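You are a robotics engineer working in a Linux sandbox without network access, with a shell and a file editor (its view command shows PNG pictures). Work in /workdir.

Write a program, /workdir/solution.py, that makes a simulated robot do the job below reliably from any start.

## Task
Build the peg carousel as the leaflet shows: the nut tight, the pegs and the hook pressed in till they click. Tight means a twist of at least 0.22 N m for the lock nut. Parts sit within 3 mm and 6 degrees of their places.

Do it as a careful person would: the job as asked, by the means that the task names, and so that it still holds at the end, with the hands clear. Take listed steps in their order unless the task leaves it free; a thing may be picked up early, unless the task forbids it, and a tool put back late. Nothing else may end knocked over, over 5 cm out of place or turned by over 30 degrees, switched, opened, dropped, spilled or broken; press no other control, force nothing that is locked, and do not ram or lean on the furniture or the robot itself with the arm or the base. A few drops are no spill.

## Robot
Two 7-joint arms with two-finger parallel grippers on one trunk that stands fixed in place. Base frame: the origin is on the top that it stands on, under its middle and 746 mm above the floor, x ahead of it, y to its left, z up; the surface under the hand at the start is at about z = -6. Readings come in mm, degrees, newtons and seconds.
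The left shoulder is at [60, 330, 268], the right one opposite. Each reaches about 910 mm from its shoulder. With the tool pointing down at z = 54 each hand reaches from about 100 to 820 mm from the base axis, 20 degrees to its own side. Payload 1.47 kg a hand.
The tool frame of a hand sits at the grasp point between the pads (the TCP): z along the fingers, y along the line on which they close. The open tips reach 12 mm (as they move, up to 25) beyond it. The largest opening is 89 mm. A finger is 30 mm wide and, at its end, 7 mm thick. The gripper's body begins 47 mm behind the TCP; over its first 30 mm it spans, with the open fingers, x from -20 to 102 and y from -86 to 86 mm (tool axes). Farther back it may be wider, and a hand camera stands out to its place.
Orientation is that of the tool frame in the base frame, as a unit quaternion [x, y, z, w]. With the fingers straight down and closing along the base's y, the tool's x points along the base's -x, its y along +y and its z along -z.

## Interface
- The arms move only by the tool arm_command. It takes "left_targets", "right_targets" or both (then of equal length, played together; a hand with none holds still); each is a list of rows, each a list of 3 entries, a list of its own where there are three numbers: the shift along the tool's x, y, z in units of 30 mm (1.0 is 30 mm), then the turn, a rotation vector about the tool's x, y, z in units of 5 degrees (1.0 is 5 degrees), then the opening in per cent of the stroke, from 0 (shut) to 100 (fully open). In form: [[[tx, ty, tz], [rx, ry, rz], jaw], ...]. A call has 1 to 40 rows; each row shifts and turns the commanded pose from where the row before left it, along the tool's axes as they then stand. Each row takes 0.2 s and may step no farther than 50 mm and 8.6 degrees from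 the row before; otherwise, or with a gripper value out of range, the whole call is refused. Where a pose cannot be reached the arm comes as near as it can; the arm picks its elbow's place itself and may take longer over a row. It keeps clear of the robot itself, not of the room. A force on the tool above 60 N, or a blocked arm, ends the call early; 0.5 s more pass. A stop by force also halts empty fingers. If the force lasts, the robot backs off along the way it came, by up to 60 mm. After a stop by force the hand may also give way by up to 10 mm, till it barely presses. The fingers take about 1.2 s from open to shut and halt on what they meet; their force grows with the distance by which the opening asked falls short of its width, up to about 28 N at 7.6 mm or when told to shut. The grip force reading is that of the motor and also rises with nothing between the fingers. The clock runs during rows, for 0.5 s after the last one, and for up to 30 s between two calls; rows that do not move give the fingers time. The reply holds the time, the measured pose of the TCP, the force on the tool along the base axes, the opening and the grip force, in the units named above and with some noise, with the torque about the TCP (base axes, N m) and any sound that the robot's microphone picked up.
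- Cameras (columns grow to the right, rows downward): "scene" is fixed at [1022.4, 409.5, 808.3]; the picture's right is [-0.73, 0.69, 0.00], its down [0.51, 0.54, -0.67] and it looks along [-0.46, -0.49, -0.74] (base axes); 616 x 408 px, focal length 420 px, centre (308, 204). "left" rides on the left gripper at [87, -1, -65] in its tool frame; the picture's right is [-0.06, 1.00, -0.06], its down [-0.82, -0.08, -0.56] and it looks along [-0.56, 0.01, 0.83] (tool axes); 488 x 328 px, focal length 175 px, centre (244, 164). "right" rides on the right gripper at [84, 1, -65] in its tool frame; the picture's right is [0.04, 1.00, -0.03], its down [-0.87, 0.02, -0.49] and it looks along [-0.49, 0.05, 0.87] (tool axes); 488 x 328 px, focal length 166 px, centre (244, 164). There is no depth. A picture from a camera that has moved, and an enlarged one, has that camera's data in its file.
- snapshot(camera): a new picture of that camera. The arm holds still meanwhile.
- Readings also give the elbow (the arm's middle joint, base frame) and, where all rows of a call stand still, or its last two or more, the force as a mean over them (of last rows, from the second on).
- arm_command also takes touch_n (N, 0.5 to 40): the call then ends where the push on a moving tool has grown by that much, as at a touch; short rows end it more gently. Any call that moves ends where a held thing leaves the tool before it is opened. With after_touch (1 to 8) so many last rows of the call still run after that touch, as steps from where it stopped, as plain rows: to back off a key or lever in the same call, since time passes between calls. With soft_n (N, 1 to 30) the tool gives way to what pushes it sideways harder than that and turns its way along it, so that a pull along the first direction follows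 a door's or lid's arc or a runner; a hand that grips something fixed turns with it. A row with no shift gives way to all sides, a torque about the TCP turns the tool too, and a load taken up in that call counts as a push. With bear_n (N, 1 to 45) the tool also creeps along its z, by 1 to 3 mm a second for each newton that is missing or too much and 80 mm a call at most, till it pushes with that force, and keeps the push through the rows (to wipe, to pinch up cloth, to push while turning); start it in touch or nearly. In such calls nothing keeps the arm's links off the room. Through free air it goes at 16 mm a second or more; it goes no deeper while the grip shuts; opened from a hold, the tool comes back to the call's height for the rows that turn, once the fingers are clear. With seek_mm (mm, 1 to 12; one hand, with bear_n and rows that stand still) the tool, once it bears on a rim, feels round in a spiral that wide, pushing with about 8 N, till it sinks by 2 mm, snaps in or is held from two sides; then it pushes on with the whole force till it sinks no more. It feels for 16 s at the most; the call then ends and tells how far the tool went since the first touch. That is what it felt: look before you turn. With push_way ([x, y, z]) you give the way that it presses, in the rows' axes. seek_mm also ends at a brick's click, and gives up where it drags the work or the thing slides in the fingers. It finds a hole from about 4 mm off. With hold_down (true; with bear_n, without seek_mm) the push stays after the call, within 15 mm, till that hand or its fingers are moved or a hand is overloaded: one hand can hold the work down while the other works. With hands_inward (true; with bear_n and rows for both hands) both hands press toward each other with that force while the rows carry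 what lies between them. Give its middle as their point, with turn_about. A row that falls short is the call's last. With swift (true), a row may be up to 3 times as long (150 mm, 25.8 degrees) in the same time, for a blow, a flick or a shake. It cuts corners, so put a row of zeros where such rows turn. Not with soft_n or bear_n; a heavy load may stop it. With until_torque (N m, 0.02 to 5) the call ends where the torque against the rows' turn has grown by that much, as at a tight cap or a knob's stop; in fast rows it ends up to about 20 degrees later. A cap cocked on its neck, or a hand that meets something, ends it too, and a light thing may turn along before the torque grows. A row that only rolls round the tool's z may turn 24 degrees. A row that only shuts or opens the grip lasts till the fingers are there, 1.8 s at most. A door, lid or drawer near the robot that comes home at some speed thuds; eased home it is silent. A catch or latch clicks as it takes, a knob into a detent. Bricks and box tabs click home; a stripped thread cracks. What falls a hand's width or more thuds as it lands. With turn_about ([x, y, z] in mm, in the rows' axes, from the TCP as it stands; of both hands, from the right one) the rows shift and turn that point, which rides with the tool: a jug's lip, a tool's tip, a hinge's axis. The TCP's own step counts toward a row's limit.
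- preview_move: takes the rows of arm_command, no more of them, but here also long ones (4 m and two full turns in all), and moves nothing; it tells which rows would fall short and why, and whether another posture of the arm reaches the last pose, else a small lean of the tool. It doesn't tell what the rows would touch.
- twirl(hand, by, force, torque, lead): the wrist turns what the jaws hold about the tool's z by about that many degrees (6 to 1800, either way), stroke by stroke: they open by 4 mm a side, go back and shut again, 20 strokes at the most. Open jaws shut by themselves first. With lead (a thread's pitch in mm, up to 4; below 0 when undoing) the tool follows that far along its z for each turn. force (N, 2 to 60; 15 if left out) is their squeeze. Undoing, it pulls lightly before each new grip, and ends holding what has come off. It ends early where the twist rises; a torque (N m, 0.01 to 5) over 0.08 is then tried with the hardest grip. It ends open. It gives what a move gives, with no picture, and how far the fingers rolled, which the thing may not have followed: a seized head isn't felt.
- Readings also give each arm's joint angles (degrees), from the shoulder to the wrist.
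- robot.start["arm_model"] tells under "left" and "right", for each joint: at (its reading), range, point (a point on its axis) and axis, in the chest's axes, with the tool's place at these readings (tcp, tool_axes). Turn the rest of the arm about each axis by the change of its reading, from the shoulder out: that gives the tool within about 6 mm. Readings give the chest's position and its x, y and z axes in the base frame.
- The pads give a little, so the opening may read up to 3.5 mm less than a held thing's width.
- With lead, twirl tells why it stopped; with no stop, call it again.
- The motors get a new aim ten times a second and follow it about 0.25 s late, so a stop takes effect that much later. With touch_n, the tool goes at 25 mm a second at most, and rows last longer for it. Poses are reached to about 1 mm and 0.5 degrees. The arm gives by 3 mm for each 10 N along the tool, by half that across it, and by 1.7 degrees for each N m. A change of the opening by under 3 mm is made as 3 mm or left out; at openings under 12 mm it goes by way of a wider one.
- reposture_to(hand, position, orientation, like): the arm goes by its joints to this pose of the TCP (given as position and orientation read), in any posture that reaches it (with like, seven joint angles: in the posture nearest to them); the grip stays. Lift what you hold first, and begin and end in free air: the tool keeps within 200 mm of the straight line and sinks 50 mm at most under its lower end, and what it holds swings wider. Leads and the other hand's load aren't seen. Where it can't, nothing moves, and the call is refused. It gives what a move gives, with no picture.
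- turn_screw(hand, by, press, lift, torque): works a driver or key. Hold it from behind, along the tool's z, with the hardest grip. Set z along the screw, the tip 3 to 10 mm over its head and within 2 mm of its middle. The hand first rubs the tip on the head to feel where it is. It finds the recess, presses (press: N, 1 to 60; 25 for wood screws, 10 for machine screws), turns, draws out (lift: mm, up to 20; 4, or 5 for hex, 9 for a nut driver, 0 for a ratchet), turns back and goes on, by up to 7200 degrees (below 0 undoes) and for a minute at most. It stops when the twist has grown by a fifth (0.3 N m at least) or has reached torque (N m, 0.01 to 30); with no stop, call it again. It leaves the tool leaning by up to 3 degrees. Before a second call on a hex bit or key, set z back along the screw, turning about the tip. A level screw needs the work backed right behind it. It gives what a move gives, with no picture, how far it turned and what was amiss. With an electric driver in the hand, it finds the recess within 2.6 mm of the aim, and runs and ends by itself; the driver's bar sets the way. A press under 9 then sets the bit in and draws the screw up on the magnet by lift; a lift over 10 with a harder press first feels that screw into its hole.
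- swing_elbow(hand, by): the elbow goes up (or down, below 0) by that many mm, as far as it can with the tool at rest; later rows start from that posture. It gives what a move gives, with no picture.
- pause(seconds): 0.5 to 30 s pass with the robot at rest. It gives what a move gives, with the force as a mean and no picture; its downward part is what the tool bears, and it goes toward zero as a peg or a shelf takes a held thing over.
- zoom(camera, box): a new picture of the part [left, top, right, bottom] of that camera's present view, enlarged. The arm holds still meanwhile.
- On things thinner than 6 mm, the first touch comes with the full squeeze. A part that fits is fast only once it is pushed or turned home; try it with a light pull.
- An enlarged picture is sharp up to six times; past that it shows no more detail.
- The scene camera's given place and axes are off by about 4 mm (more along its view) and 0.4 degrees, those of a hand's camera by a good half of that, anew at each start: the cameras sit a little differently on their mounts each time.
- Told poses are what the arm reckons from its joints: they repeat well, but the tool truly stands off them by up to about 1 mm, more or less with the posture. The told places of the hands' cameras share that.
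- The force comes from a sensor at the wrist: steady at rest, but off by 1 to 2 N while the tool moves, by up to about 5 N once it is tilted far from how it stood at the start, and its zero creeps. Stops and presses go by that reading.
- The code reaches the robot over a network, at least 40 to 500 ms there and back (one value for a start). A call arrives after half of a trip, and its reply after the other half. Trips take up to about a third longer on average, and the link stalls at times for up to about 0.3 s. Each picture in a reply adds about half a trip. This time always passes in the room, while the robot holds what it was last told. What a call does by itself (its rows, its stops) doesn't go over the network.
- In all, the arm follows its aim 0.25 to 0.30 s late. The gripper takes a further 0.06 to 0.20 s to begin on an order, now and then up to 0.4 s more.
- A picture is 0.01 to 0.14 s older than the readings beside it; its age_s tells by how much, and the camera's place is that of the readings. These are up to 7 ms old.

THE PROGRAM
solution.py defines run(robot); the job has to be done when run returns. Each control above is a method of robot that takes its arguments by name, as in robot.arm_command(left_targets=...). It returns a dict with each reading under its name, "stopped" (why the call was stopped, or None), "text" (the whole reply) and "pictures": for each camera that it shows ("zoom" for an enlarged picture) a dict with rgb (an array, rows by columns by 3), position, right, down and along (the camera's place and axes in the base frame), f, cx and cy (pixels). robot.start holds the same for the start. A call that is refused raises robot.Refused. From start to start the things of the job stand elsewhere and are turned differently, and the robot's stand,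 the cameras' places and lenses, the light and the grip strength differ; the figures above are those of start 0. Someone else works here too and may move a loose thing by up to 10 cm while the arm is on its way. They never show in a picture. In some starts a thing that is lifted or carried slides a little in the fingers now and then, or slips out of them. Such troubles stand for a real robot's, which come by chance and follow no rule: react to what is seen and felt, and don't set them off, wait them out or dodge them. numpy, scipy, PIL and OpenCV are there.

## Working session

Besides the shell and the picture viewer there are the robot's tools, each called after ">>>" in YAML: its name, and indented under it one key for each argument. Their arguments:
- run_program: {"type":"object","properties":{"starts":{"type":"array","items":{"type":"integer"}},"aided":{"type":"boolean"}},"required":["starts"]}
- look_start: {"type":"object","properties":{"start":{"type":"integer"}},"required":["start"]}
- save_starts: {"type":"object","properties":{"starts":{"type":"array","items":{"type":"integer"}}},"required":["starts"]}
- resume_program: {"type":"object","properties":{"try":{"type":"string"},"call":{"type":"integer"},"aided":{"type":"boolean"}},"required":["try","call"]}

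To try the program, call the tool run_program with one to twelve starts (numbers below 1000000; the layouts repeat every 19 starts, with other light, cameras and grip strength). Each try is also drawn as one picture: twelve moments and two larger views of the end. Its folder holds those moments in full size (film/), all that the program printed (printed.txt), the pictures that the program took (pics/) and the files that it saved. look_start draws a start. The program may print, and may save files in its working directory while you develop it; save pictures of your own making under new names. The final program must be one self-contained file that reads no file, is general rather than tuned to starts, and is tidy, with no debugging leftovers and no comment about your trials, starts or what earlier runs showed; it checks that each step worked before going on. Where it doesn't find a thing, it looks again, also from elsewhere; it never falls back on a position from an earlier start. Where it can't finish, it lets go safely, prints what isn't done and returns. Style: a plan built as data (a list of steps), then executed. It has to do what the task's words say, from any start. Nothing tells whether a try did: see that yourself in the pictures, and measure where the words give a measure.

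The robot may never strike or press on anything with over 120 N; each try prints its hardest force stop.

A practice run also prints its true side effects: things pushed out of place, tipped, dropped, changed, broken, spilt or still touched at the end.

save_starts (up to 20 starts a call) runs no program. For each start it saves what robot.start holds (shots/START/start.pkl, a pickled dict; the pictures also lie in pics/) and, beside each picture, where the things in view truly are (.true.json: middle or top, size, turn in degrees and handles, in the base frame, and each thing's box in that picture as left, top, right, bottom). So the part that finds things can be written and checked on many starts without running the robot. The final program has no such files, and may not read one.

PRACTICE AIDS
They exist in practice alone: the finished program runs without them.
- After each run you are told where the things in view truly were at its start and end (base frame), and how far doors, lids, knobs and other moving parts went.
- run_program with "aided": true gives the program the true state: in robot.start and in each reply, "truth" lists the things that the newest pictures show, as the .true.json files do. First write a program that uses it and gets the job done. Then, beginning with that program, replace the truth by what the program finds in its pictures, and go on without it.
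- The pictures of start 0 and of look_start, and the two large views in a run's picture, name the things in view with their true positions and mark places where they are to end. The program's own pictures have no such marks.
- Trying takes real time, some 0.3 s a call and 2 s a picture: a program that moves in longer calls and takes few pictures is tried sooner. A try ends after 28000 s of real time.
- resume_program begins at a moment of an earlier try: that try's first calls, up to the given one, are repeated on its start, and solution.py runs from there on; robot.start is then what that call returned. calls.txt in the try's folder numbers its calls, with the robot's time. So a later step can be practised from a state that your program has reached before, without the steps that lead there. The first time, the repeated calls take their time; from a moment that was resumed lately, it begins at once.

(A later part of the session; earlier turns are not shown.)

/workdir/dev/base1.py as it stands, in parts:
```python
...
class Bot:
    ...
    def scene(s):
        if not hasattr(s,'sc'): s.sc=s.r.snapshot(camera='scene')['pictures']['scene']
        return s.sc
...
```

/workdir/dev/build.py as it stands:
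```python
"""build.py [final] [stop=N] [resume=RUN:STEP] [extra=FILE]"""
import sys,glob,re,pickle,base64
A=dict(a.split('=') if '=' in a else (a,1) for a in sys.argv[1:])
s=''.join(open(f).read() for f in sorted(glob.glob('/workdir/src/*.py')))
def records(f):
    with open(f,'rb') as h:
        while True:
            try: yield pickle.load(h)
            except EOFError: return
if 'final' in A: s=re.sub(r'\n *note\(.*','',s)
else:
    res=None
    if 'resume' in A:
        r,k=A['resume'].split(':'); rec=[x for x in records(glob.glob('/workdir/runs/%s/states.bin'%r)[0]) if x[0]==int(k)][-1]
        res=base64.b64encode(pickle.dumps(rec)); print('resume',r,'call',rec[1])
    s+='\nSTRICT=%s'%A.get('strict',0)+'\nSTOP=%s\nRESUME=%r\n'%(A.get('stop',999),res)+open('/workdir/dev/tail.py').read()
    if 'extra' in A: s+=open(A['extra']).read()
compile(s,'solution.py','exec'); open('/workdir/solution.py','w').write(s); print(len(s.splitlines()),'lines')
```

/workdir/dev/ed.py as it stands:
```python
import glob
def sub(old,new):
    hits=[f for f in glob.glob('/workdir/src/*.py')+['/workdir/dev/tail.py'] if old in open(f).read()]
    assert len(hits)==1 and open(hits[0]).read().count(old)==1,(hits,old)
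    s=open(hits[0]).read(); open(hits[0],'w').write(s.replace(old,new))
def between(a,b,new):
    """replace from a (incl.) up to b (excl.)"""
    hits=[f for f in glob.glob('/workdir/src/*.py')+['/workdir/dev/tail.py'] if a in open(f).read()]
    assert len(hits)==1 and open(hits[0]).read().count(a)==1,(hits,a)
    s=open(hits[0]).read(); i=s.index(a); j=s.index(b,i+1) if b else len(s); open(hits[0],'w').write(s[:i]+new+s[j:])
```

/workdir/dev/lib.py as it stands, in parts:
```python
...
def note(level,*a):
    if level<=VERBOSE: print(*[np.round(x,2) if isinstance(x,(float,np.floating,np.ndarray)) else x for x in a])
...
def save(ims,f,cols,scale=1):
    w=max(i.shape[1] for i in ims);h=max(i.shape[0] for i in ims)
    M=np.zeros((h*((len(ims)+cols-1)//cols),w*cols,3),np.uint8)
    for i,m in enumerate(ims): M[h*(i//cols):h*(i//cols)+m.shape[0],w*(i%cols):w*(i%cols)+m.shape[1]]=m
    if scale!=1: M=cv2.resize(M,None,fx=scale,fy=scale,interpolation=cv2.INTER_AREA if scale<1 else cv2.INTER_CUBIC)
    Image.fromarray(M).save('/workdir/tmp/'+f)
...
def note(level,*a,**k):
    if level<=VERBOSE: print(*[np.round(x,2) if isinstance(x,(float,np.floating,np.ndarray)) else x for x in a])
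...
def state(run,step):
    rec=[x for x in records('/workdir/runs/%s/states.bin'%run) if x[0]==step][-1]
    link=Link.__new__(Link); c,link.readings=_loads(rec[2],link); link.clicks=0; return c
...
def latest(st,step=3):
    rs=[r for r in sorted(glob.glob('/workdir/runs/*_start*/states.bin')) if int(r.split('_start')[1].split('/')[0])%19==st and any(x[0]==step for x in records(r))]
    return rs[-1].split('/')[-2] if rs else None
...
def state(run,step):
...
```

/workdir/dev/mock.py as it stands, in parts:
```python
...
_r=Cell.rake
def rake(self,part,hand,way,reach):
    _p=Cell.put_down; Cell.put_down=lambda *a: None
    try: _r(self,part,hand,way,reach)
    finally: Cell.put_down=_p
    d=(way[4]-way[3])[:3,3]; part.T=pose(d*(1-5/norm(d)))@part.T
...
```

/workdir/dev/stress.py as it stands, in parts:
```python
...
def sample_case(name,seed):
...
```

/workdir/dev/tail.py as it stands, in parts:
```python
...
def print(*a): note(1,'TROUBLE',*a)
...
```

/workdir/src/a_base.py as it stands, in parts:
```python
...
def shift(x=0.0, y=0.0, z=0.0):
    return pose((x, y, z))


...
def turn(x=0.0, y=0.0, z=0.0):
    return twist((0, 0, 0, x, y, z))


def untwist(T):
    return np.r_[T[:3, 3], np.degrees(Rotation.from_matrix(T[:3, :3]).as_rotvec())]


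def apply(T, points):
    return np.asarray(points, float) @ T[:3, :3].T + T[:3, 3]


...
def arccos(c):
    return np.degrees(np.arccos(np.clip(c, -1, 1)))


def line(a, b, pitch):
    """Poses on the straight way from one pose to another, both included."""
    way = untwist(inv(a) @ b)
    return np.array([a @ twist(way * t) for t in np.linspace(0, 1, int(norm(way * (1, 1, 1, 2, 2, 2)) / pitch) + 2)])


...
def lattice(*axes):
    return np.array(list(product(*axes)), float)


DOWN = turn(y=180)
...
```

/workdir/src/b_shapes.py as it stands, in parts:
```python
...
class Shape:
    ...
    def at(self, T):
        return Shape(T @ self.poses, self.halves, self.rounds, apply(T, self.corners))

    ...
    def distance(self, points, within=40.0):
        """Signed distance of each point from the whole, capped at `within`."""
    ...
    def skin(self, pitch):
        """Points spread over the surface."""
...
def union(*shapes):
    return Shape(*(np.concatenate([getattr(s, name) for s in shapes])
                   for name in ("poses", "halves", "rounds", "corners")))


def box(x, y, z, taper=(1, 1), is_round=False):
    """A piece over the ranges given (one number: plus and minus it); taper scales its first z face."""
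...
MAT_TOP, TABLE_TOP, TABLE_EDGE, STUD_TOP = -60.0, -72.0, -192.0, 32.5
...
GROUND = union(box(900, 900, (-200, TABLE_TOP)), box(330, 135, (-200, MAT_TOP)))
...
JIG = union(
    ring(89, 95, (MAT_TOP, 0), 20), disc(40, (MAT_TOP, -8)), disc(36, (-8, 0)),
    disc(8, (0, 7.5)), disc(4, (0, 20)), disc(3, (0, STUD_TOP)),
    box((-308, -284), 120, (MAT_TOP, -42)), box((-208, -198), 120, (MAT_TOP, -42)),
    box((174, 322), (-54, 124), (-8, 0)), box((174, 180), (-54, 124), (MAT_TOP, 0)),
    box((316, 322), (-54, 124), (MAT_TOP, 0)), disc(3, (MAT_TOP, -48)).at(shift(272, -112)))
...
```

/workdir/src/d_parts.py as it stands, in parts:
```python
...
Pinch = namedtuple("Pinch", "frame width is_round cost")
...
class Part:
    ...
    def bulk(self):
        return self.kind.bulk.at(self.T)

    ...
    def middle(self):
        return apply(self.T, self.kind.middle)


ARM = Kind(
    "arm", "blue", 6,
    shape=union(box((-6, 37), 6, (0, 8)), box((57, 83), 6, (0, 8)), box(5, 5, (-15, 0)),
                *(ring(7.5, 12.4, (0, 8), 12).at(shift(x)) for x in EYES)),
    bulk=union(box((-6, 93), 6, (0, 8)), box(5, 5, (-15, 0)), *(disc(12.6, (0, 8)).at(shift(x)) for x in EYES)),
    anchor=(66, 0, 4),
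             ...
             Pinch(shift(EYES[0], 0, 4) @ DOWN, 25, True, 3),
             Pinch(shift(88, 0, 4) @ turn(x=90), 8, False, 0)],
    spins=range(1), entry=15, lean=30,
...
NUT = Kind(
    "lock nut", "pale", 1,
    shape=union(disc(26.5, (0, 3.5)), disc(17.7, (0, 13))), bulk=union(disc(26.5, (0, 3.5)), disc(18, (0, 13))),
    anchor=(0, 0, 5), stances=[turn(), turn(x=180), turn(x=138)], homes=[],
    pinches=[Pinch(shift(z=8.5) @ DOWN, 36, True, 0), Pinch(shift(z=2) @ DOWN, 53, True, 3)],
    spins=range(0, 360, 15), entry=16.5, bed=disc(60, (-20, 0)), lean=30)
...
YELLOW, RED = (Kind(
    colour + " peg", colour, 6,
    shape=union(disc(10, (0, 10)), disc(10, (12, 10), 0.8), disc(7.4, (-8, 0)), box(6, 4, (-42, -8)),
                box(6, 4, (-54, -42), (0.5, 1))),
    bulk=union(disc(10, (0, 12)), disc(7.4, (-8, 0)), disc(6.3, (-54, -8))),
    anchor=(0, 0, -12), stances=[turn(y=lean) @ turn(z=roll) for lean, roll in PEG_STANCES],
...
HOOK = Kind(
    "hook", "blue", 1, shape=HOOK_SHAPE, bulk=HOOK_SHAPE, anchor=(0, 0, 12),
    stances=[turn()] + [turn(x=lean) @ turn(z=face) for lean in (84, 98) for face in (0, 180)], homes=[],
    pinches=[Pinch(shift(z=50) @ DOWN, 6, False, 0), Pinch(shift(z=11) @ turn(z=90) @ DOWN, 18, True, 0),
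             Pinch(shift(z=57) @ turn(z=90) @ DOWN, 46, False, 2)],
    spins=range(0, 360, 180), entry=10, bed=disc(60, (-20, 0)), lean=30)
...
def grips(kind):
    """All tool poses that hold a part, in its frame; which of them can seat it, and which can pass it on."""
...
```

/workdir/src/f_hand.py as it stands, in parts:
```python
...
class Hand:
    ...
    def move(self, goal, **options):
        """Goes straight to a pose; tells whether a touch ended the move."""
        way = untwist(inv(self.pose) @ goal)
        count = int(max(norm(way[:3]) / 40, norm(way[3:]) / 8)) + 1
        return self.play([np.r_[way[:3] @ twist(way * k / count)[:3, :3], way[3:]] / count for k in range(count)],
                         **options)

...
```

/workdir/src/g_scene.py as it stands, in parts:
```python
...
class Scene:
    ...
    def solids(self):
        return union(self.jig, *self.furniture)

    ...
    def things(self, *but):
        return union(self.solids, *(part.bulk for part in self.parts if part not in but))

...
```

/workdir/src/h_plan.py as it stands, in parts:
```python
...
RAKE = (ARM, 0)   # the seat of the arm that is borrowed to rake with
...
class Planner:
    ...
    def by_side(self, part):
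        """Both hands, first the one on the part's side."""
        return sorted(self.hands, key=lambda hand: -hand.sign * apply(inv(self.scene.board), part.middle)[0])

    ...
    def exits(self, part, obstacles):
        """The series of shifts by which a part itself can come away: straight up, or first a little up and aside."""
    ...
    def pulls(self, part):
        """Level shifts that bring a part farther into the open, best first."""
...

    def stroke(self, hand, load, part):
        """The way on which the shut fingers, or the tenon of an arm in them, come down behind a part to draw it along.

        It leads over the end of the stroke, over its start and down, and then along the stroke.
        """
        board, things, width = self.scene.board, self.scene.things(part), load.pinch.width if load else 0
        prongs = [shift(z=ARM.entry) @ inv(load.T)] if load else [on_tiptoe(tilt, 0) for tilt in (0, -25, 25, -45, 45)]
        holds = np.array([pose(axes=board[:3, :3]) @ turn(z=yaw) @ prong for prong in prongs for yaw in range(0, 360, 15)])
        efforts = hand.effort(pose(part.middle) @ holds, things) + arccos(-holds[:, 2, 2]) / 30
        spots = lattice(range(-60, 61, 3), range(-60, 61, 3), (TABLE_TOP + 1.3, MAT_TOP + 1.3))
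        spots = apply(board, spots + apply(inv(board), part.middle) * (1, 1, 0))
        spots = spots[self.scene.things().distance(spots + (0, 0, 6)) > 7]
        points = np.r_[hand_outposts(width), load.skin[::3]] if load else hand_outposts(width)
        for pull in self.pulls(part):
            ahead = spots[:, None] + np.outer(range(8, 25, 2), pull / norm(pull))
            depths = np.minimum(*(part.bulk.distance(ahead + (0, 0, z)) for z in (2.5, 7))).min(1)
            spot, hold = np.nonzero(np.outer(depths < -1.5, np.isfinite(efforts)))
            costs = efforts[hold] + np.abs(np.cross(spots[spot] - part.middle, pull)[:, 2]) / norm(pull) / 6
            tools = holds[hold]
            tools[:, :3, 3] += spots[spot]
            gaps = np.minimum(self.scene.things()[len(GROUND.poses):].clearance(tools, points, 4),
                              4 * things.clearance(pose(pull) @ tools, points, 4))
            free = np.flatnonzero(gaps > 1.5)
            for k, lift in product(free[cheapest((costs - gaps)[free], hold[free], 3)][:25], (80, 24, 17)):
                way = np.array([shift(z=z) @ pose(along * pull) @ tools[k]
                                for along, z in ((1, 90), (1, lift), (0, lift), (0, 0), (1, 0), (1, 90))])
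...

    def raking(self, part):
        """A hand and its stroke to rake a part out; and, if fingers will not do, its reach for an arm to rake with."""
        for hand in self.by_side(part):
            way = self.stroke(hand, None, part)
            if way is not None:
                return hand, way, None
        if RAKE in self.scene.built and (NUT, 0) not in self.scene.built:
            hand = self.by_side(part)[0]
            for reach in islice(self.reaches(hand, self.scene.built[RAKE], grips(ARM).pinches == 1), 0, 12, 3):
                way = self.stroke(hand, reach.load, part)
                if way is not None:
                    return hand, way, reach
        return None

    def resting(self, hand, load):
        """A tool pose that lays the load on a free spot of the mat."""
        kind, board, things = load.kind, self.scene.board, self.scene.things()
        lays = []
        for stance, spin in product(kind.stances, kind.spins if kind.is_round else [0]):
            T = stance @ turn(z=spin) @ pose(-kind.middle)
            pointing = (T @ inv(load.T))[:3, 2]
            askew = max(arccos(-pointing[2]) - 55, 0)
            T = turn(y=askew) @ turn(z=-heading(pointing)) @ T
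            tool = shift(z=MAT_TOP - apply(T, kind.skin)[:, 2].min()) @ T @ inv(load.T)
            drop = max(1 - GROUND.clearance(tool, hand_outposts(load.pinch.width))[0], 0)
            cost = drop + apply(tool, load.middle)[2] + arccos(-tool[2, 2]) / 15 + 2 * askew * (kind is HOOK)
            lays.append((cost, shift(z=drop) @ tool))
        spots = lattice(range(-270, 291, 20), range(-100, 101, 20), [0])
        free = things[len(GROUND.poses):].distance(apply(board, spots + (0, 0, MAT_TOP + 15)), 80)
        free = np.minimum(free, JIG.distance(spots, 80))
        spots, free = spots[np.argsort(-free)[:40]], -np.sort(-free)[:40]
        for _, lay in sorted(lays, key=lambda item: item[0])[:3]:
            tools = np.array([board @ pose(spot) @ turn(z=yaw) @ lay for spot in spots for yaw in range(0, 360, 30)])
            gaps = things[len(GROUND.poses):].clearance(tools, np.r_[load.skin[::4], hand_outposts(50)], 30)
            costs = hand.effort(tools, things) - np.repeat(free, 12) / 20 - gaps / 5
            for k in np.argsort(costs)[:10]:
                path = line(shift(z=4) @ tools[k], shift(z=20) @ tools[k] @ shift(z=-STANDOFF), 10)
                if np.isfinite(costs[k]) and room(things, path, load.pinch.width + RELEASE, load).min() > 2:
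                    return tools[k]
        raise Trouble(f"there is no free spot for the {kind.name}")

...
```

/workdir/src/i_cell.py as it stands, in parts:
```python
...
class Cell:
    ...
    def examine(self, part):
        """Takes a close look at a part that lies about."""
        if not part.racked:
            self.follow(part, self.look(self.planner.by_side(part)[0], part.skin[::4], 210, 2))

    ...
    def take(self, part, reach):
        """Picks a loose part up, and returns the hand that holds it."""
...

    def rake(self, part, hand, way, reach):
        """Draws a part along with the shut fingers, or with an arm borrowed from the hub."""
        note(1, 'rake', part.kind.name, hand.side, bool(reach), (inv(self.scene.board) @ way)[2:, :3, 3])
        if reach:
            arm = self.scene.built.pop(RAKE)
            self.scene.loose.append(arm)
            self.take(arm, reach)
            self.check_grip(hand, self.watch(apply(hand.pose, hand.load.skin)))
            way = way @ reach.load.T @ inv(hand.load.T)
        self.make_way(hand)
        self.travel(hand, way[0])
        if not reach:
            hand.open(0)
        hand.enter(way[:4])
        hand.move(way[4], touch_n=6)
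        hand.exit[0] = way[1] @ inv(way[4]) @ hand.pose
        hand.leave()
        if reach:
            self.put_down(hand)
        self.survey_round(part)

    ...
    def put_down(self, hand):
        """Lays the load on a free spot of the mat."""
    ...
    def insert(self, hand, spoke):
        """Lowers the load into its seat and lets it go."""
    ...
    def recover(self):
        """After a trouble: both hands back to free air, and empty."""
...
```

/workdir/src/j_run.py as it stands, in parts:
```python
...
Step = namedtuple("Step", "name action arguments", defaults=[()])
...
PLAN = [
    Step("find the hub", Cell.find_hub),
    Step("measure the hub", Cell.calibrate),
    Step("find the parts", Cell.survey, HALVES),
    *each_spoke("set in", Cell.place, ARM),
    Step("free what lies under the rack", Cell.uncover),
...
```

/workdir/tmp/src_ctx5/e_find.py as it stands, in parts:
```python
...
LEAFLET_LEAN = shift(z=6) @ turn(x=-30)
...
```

```bash
cd /workdir; sleep 570; for k in hook arm nut peg2; do grep -c " ok " tmp/st_$k.out; grep -v " ok " tmp/st_$k.out | cut -c1-160; done
```

```text
62
hook 17 133 [-117.  -20.  -53.] 94 FAIL 128s get at the hook|get at the hook
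hook 22 134 [-63. 158. -65.] 8 FAIL 19s be raked out first|be raked out first|be raked out first|be raked out first|be raked out first|be raked out first|be rak
hook 23 101 [223. -56. -53.] -1 FAIL 26s get at the hook|get at the hook
hook 32 136 [133.  31. -53.] -35 FAIL 234s get at the hook|get at the hook
hook 44 132 [ -2. 155. -65.] 14 FAIL 30s be raked out first|be raked out first|be raked out first|be raked out first|be raked out first|be raked out first|be ra
hook 55 138 [ -21. -118.  -53.] 161 FAIL 6s get at the hook|get at the hook
hook 63 118 [111.  26. -53.] -66 FAIL 124s get at the hook|get at the hook
hook 65 110 [121.  34. -53.] -89 FAIL 216s be raked out first|get at the hook|get at the hook
56
arm 2 135 [ 96.  17. -47.] 98 FAIL 21s get at the arm|get at the arm
arm 4 133 [-23. 163. -59.] 10 FAIL 16s get at the arm|get at the arm
arm 5 132 [ 18. 177. -67.] 177 FAIL 11s get at the arm|get at the arm
arm 9 117 [-224.  -59.  -48.] -87 FAIL 7s get at the arm|get at the arm
arm 11 106 [  2. -97. -47.] 18 FAIL 18s get at the arm|get at the arm
arm 19 130 [-376.  120.  -67.] -100 FAIL 7s get at the arm|get at the arm
arm 20 136 [-387.  109.  -59.] 86 FAIL 7s get at the arm|get at the arm
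arm 25 129 [ -6. 168. -60.] 174 FAIL 13s be raked out first|get at the arm|get at the arm
arm 33 136 [ 60.  95. -47.] -47 FAIL 94s get at the arm|get at the arm
arm 37 110 [ 61. 151. -67.] -179 FAIL 5s get at the arm|get at the arm
arm 41 132 [  2. 111. -48.] 179 FAIL 32s get at the arm|get at the arm
arm 48 106 [-386.  190.  -67.] 86 FAIL 4s get at the arm|get at the arm
arm 55 138 [  55. -151.  -60.] -178 FAIL 4s get at the arm|get at the arm
arm 66 137 [ 81. -80. -47.] -121 FAIL 103s get at the arm|get at the arm
50
1
peg 49 101 [-40. 104. -50.] 8 FAIL 49s at the red peg|at the red peg
```

```bash
cd /workdir; kill -- -$(cat /tmp/bash_jobs.1000/85b22ad7f3e7/pid); grep -c " ok " tmp/st_peg2.out; grep -v " ok " tmp/st_peg2.out | cut -c1-100
cat > tmp/sc1.py <<'E'
import sys; sys.path.insert(0,'dev')
from lib import *
k=1.5; im=np.full((int(500*k),int(980*k),3),255,np.uint8)
P=lambda q:np.int32((np.array(q)[...,:2]*(1,-1)+(500,270))*k)
for cs in union(GROUND[1:],JIG).corners: cv2.polylines(im,[cv2.convexHull(P(cs))],True,(150,150,150),1)
for st in range(19):
    run=latest(st); c=state(run,3); B=inv(c.scene.board)
    L=B@c.scene.furniture[0].poses[0]@inv(box(214,(-4,12),(-6,311)).at(LEAFLET_LEAN).poses[0]); cv2.line(im,*P(apply(L,[(-210,0,0),(210,0,0)])),(200,200,200),1)
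    for p in c.scene.loose:
        if p.racked: continue
        col={ARM:(0,0,255),NUT:(0,160,0),YELLOW:(220,170,0),RED:(255,0,0),HOOK:(200,0,200)}[p.kind]
        for cs in p.kind.bulk.at(B@p.T).corners: cv2.polylines(im,[cv2.convexHull(P(cs))],True,col,1,cv2.LINE_AA)
save([im],'a.png',1)
E
python tmp/sc1.py
```

```text
6
peg 49 101 [-40. 104. -50.] 8 FAIL 49s at the red peg|at the red peg
```

View /workdir/tmp/a.png

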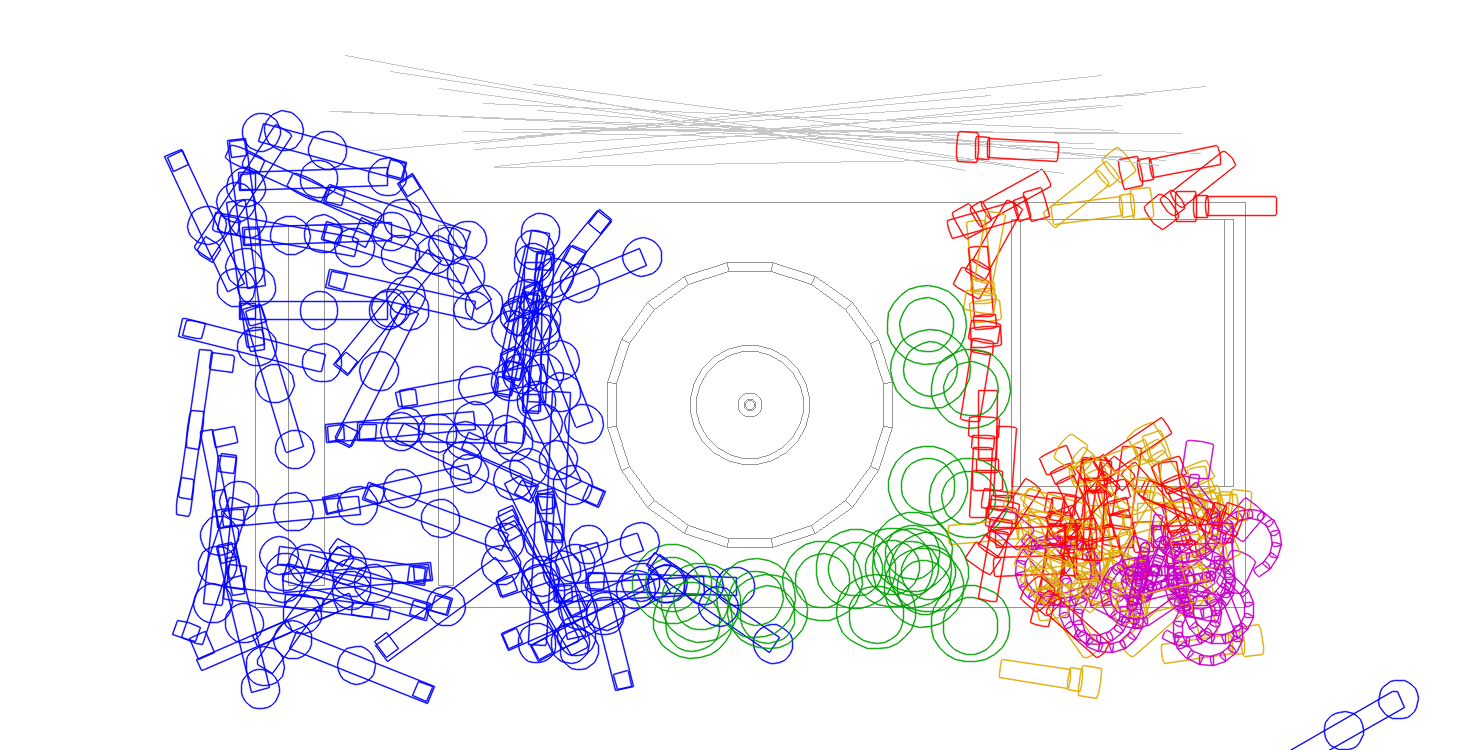

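```bash
cd /workdir; sed -n '/^def search/,$p' src/e_find.py; cat > tmp/sd.py <<'E'
import sys; sys.path.insert(0,'dev')
from stress import *
for seed in eval(sys.argv[2]):
    run,c,p,step=sample_case(sys.argv[1],seed); B=c.scene.board; sc=c.scene
    print(seed,run,apply(inv(B),p.middle).round(),'base',p.middle.round(),'up',p.T[2,:3].round(1),'gaps',[round(s.distance(p.skin).min()) for s in [sc.jig[1:]]+sc.furniture],'exits',len(c.planner.exits(p,sc.things(p))),'reach',[round(norm(p.middle-h.shoulder)) for h in c.hands],'pulls',[(B[:3,:3].T@q).round()[:2].astype(int).tolist() for q in c.planner.pulls(p)])
E
export OMP_NUM_THREADS=1 OPENBLAS_NUM_THREADS=1; python tmp/sd.py arm '[9,19,20,55,2,66,4,37]'; python tmp/sd.py hook '[23,55,32,22]'
```

```text
def search(kind, scene, area, photos):
    """Finds parts of a kind in an area of the board, until none is missing or nothing more fits.

    The photos vote by colour for the voxels that they see; the part's templates that match the votes best are fitted.
    """
    board, known, solids, pitch, pad = scene.board, scene.parts, scene.solids, 3.0, 32
    low, high = np.array([*area, (TABLE_TOP + 2, 50)]).T
    counts = ((high - low) / pitch).astype(int)
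    voxels = np.float32(apply(board, np.indices(counts).reshape(3, -1).T * pitch + low))
    pixels = [np.float32(photo.project(voxels)).reshape(counts[0], -1, 2) for photo in photos]
    coarse = voxels.reshape(*counts, 3)[::3, ::3, ::3] + 3
    says = np.float32([0.2 + photo.sees(coarse.reshape(-1, 3)).reshape(coarse.shape[:3]) for photo in photos])
    says = [say[np.ix_(*(np.arange(count) // 3 for count in counts))] for say in says / np.maximum(says.sum(0), 3)]
    images = [cv2.GaussianBlur(photo.score(kind.colour), (0, 0), 1.5) for photo in photos]
    explained = [part.bulk for part in known if part.kind.colour == kind.colour] + scene.furniture
    if kind is NUT:
        explained.append(disc(37, (-10, 0)).at(board))
    found, failures, untried = [], 0, np.ones(len(voxels), bool)
    turns, offsets = templates(kind, pitch)
    weights, most = np.float32(np.r_[np.full(40, 1 / 40), np.full(20, -1 / 20)]), 50000 if kind is NUT else 1500
    while failures < (8 if kind is NUT else 4) and sum(part.kind is kind for part in known + found) < kind.count:
        for (photo, image), shape in product(zip(photos, images), explained):
            photo.paint(image, shape, 0, 3)
        votes = sum(say * sample(image, where).reshape(counts) for say, image, where in zip(says, images, pixels))
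        relief = (votes - cv2.blur(votes, (31, 31))).ravel()
        seeds = np.flatnonzero((relief > 0.1) & untried)[::2]
        seeds = seeds[np.argsort(-relief[seeds])[:3 * most]]
        seeds = seeds[solids.distance(voxels[seeds]) > 1][:most] if len(seeds) else seeds
        if len(seeds) == 0:
            break
        padded = np.pad(votes, pad, "edge")
        strides = np.array(padded.strides) // padded.itemsize
        flat = (np.array(np.unravel_index(seeds, counts)).T + pad) @ strides
        scores = np.array([padded.ravel()[flat[:, None] + offset @ strides] @ weights for offset in offsets])
        if kind is NUT:
            scores *= np.where(solids.distance(voxels[seeds] - (0, 0, 14)) < 0, 1, 0.7)
        spot = voxels[seeds[scores.max(0).argmax()]]
        scores *= norm(voxels[seeds] - spot, axis=1) < 50
        best = scores.max(1)
        of_each_stance = [row[best[row].argmax()] for row in np.arange(len(best)).reshape(len(kind.stances), -1)]
        fits = []
        for k in {*np.argsort(-best)[:4], *of_each_stance}:
            if best[k] > max(0.7 * best.max(), 0.1):
                T = pose(voxels[seeds[scores[k].argmax()]], board[:3, :3]) @ turns[k] @ inv(pose(kind.anchor))
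                fits.append(locate(Part(kind, T), photos))
                if kind in (YELLOW, RED):
                    fits.append(locate(Part(kind, T @ shift(z=-42) @ turn(y=180)), photos))
        fits = [fit for fit in fits if solids.distance(apply(fit[0], kind.skin)).min() > -4]
        T, met = max(fits, key=lambda fit: (fit[1] - 0.6).sum(), default=(None, np.zeros(1)))
        note(2, 'try', kind.name, best.max(), apply(inv(board), spot), len(fits), met.mean(), len(met))
        if met.mean() > kind.proof and len(met) > 60:
            found.append(Part(kind, locate(Part(kind, T), photos, reaches=(4, 3, 2, 1.5, 1))[0]))
            explained = [found[-1].bulk]
        else:
            failures += 1
            untried &= norm(voxels - spot, axis=1) > 25
    return found
9 029_start117 [-224.  -59.  -48.] base [ 587. -261.   17.] up [ 0.  0. -1.] gaps [0, 40, 40, 40] exits 37 reach [830, 588] pulls [[-17, 30], [-30, 17], [-27, 48], [-35, 0], [0, 35], [-40, 69], [0, 55], [-30, -18], [0, 80], [-48, 27]]
19 031_start130 [-376.  120.  -67.] base [ 313. -450.    0.] up [-0.1  0.   1. ] gaps [33, 40, 3, 24] exits 26 reach [862, 387] pulls [[30, 17], [30, -18], [18, -30], [18, 30], [35, 0], [28, 48], [28, -48], [40, 69], [0, -55], [0, -80]]
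20 031_start136 [-387.  109.  -59.] base [ 443. -445.    6.] up [0.1 1.  0. ] gaps [40, 40, 0, 23] exits 15 reach [903, 478] pulls [[30, -18], [35, 0], [18, -30], [30, 17], [28, -48], [18, 30], [28, 48], [40, -69], [48, 27], [40, 69]]
55 031_start138 [  55. -151.  -60.] base [666.   8.   3.] up [ 0.  0. -1.] gaps [3, 40, 40, 40] exits 33 reach [735, 743] pulls []
2 031_start135 [ 96.  17. -47.] base [514. 251.  24.] up [0.1 1.  0. ] gaps [0, 40, 40, 40] exits 18 reach [522, 776] pulls [[30, -18], [30, 17], [35, 0], [18, 30], [28, 48], [28, -48], [18, -30], [40, -69], [40, 69], [0, 80]]
66 031_start137 [ 81. -80. -47.] base [562.  36.  16.] up [0.1 1.  0. ] gaps [0, 40, 40, 40] exits 14 reach [634, 671] pulls [[30, 17], [48, 27], [35, 0], [55, 0], [40, 69], [69, 40], [18, 30], [28, 48], [30, -18]]
4 031_start133 [-23. 163. -59.] base [378. -50.   7.] up [0.1 1.  0. ] gaps [7, 2, 40, 40] exits 17 reach [560, 498] pulls [[35, 0], [55, 0], [80, 0], [-35, 0], [30, -18], [-30, -18], [-55, 0]]
37 029_start110 [ 61. 151. -67.] base [334.  87.   1.] up [-0.1  0.   1. ] gaps [3, 8, 40, 40] exits 20 reach [453, 566] pulls [[-35, 0], [-55, 0], [-80, 0], [35, 0], [55, 0]]
23 029_start101 [223. -56. -53.] base [618.  85.  12.] up [ 0.  -1.  -0.1] gaps [0, 40, 40, 40] exits 6 reach [661, 741] pulls [[-18, -30], [0, -35], [18, -30], [-28, -48], [48, -28], [-69, -40], [69, -40], [30, -18], [-48, -28], [-30, -18]]
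55 031_start138 [ -21. -118.  -53.] base [638. -70.  11.] up [ 0.   1.  -0.1] gaps [0, 40, 40, 40] exits 8 reach [748, 684] pulls []
32 031_start136 [133.  31. -53.] base [451.  81.  13.] up [ 0.  -1.  -0.1] gaps [0, 40, 40, 40] exits 11 reach [529, 622] pulls [[-17, 30], [-27, 48], [-40, 69], [0, 35], [0, 55], [0, 80], [0, -35], [0, -80], [0, -55], [-30, 17]]
22 031_start134 [-63. 158. -65.] base [397. -36.  -2.] up [ 0.  -1.  -0.1] gaps [2, 6, 40, 40] exits 20 reach [566, 523] pulls [[-35, 0], [-55, 0], [-80, 0], [35, 0], [55, 0]]
```

```bash
cd /workdir && cp -r src tmp/src_034 && cat > tmp/e3.py <<'E'
import sys; sys.path.insert(0,'dev')
from ed import *
sub("""             Pinch(shift(88, 0, 4) @ turn(x=90), 8, False, 0)],""","""             Pinch(shift(88, 0, 4) @ turn(x=90), 8, False, 0),
             Pinch(shift(z=-9) @ turn(z=90) @ DOWN, 10, False, 4)],""")
sub("""        fits = [fit for fit in fits if solids.distance(apply(fit[0], kind.skin)).min() > -4]
""","""        fits = [(T, met) for T, met in fits if solids.distance(apply(T, kind.skin)).min() > -4
                and apply(inv(board) @ T, kind.middle)[1] > TABLE_EDGE - 8]
""")
between("    def stroke(self, hand, load, part):","        board, things, width =",'''    def stroke(self, hand, load, part, on_top):
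        """The way on which the shut fingers, or the tenon of an arm in them, draw a part along: from behind or on its top.

        It leads over the end of the stroke, over its start and down, and then along the stroke.
        """
''')
sub("""        spots = lattice(range(-60, 61, 3), range(-60, 61, 3), (TABLE_TOP + 1.3, MAT_TOP + 1.3))
""","""        levels = [part.skin[:, 2].max() - board[2, 3] + 2.5] if on_top else [TABLE_TOP + 1.3, MAT_TOP + 1.3]
        spots = lattice(range(-60, 61, 3), range(-60, 61, 3), levels)
""")
sub("""            spot, hold = np.nonzero(np.outer(depths < -1.5, np.isfinite(efforts)))
""","""            bites = part.bulk.distance(spots) < 3.5 if on_top else depths < -1.5
            spot, hold = np.nonzero(np.outer(bites, np.isfinite(efforts)))
""")
between("    def raking(self, part):","    def resting(",'''    def rakes(self, part):
        """The means to rake a part with, best first: a hand, its reach for an arm if it needs one, and if it bears on top."""
        hands = self.by_side(part)
        yield from ((hand, None, False) for hand in hands)
        if RAKE in self.scene.built and (NUT, 0) not in self.scene.built:
            reaches = self.reaches(hands[0], self.scene.built[RAKE], grips(ARM).pinches == 1)
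            yield from ((hands[0], reach, False) for reach in islice(reaches, 0, 12, 3))
        yield from ((hand, None, True) for hand in hands)

    def raking(self, part):
        """The first of these means that has a stroke, and that stroke."""
        for hand, reach, on_top in self.rakes(part):
            way = self.stroke(hand, reach and reach.load, part, on_top)
            if way is not None:
                return hand, reach, on_top, way
        return None

''')
sub("def rake(self, part, hand, way, reach):","def rake(self, part, hand, reach, on_top, way):")
sub("hand.side, bool(reach), (inv","hand.side, bool(reach), on_top, (inv")
sub("""        hand.move(way[4], touch_n=6)
""","""        if on_top:
            hand.move(shift(z=-6) @ hand.pose, touch_n=3)
            hand.move(shift(z=-2.5) @ hand.pose)
        hand.move(way[4] @ inv(way[3]) @ hand.pose, touch_n=8 if on_top else 6)
""")
E
python tmp/e3.py; sed -i 's/def rake(self,part,hand,way,reach):/def rake(self,part,hand,reach,top,way):/; s/try: _r(self,part,hand,way,reach)/try: _r(self,part,hand,reach,top,way); lib.print("TOP") if top else 0/' dev/mock.py
cat > dev/x_drag.py <<'E'

def _drags(self):
    scene, B = self.scene, self.scene.board
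    todo = [p for p in scene.loose if not p.racked and p.kind is not NUT]
    todo.sort(key=lambda p: -union(*[q.bulk for q in scene.loose if q is not p]).distance(p.skin).min())
    seen = {}
    for p in todo:
        key = 'peg' if p.kind in (RED, YELLOW) else p.kind.name
        seen[key] = seen.get(key, 0) + 1
        if seen[key] > 2 or p not in scene.loose: continue
        try:
            self.examine(p); hand = self.planner.by_side(p)[0]
            way = self.planner.stroke(hand, None, p, True)
            if way is None: note(0, 'no way', key); continue
            T0 = p.T; i = p.skin[:, 2].argmax(); a = p.skin[i]; m = p.middle; pull = (way[4] - way[3])[:3, 3]
            self.rake(p, hand, None, True, way)
            q = min((q for q in scene.loose if q.kind is p.kind and not q.racked), key=lambda q: norm(q.middle - m - pull / 2))
            note(0, 'DRAG', key, T0[2, :3], 'tilt', round(arccos(-way[3][2, 2])), 'pull', pull[:2], 'top', (q.skin[i] - a)[:2], 'mid', (q.middle - m)[:2])
        except (Trouble, ValueError) as e:
            note(0, 'T', e); self.recover()
    for p in [p for p in scene.loose if p.kind is ARM and not p.racked]:
        try:
            self.examine(p); hand = self.planner.by_side(p)[0]
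            reach = next(self.planner.reaches(hand, p, grips(ARM).pinches == 4), None)
            if reach:
                self.put_down(self.take(p, reach)); q = scene.loose[-1]; T = q.T; self.examine(q); note(0, 'TENON', p.T[2, :3], q.T[2, :3], untwist(inv(T) @ q.T))
        except (Trouble, ValueError) as e:
            note(0, 'T', e); self.recover()
PLAN[3:] = [Step('drags', _drags)] + PLAN[44:]
E
python dev/build.py extra=dev/x_drag.py; export OMP_NUM_THREADS=1 OPENBLAS_NUM_THREADS=1; timeout 250 python dev/stress.py arm '[9,19,20,55,48,2,4,5,11,37]' | cut -c1-170
(nohup sh -c "python dev/stress.py arm '[25,33,41,66]'; python dev/stress.py peg '[10,15,26,28,39,49]'; python dev/stress.py hook '[17,23,32,55,63,65]'" > tmp/st.out 2>&1 &)
```

```text
2310 lines
arm 9 117 [-224.  -59.  -48.] -87 ok 4s 
arm 19 130 [-376.  120.  -67.] -100 ok 4s TOP|be raked out first
arm 20 136 [-387.  109.  -59.] 86 ok 6s TOP|be raked out first
arm 55 138 [  55. -151.  -60.] -178 ok 3s 
arm 48 106 [-386.  190.  -67.] 86 ok 11s TOP|be raked out first|be raked out first|to be taken anew
arm 2 135 [ 96.  17. -47.] 98 ok 12s TOP|be raked out first
arm 4 133 [-23. 163. -59.] 10 ok 30s TOP|be raked out first|TOP|be raked out first|TOP|be raked out first|TOP|be raked out first|TOP|be raked out first
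arm 5 132 [ 18. 177. -67.] 177 ok 5s TOP|be raked out first
arm 11 106 [  2. -97. -47.] 18 FAIL 32s get at the arm|get at the arm
arm 37 110 [ 61. 151. -67.] -179 ok 8s TOP|be raked out first|TOP|be raked out first
```

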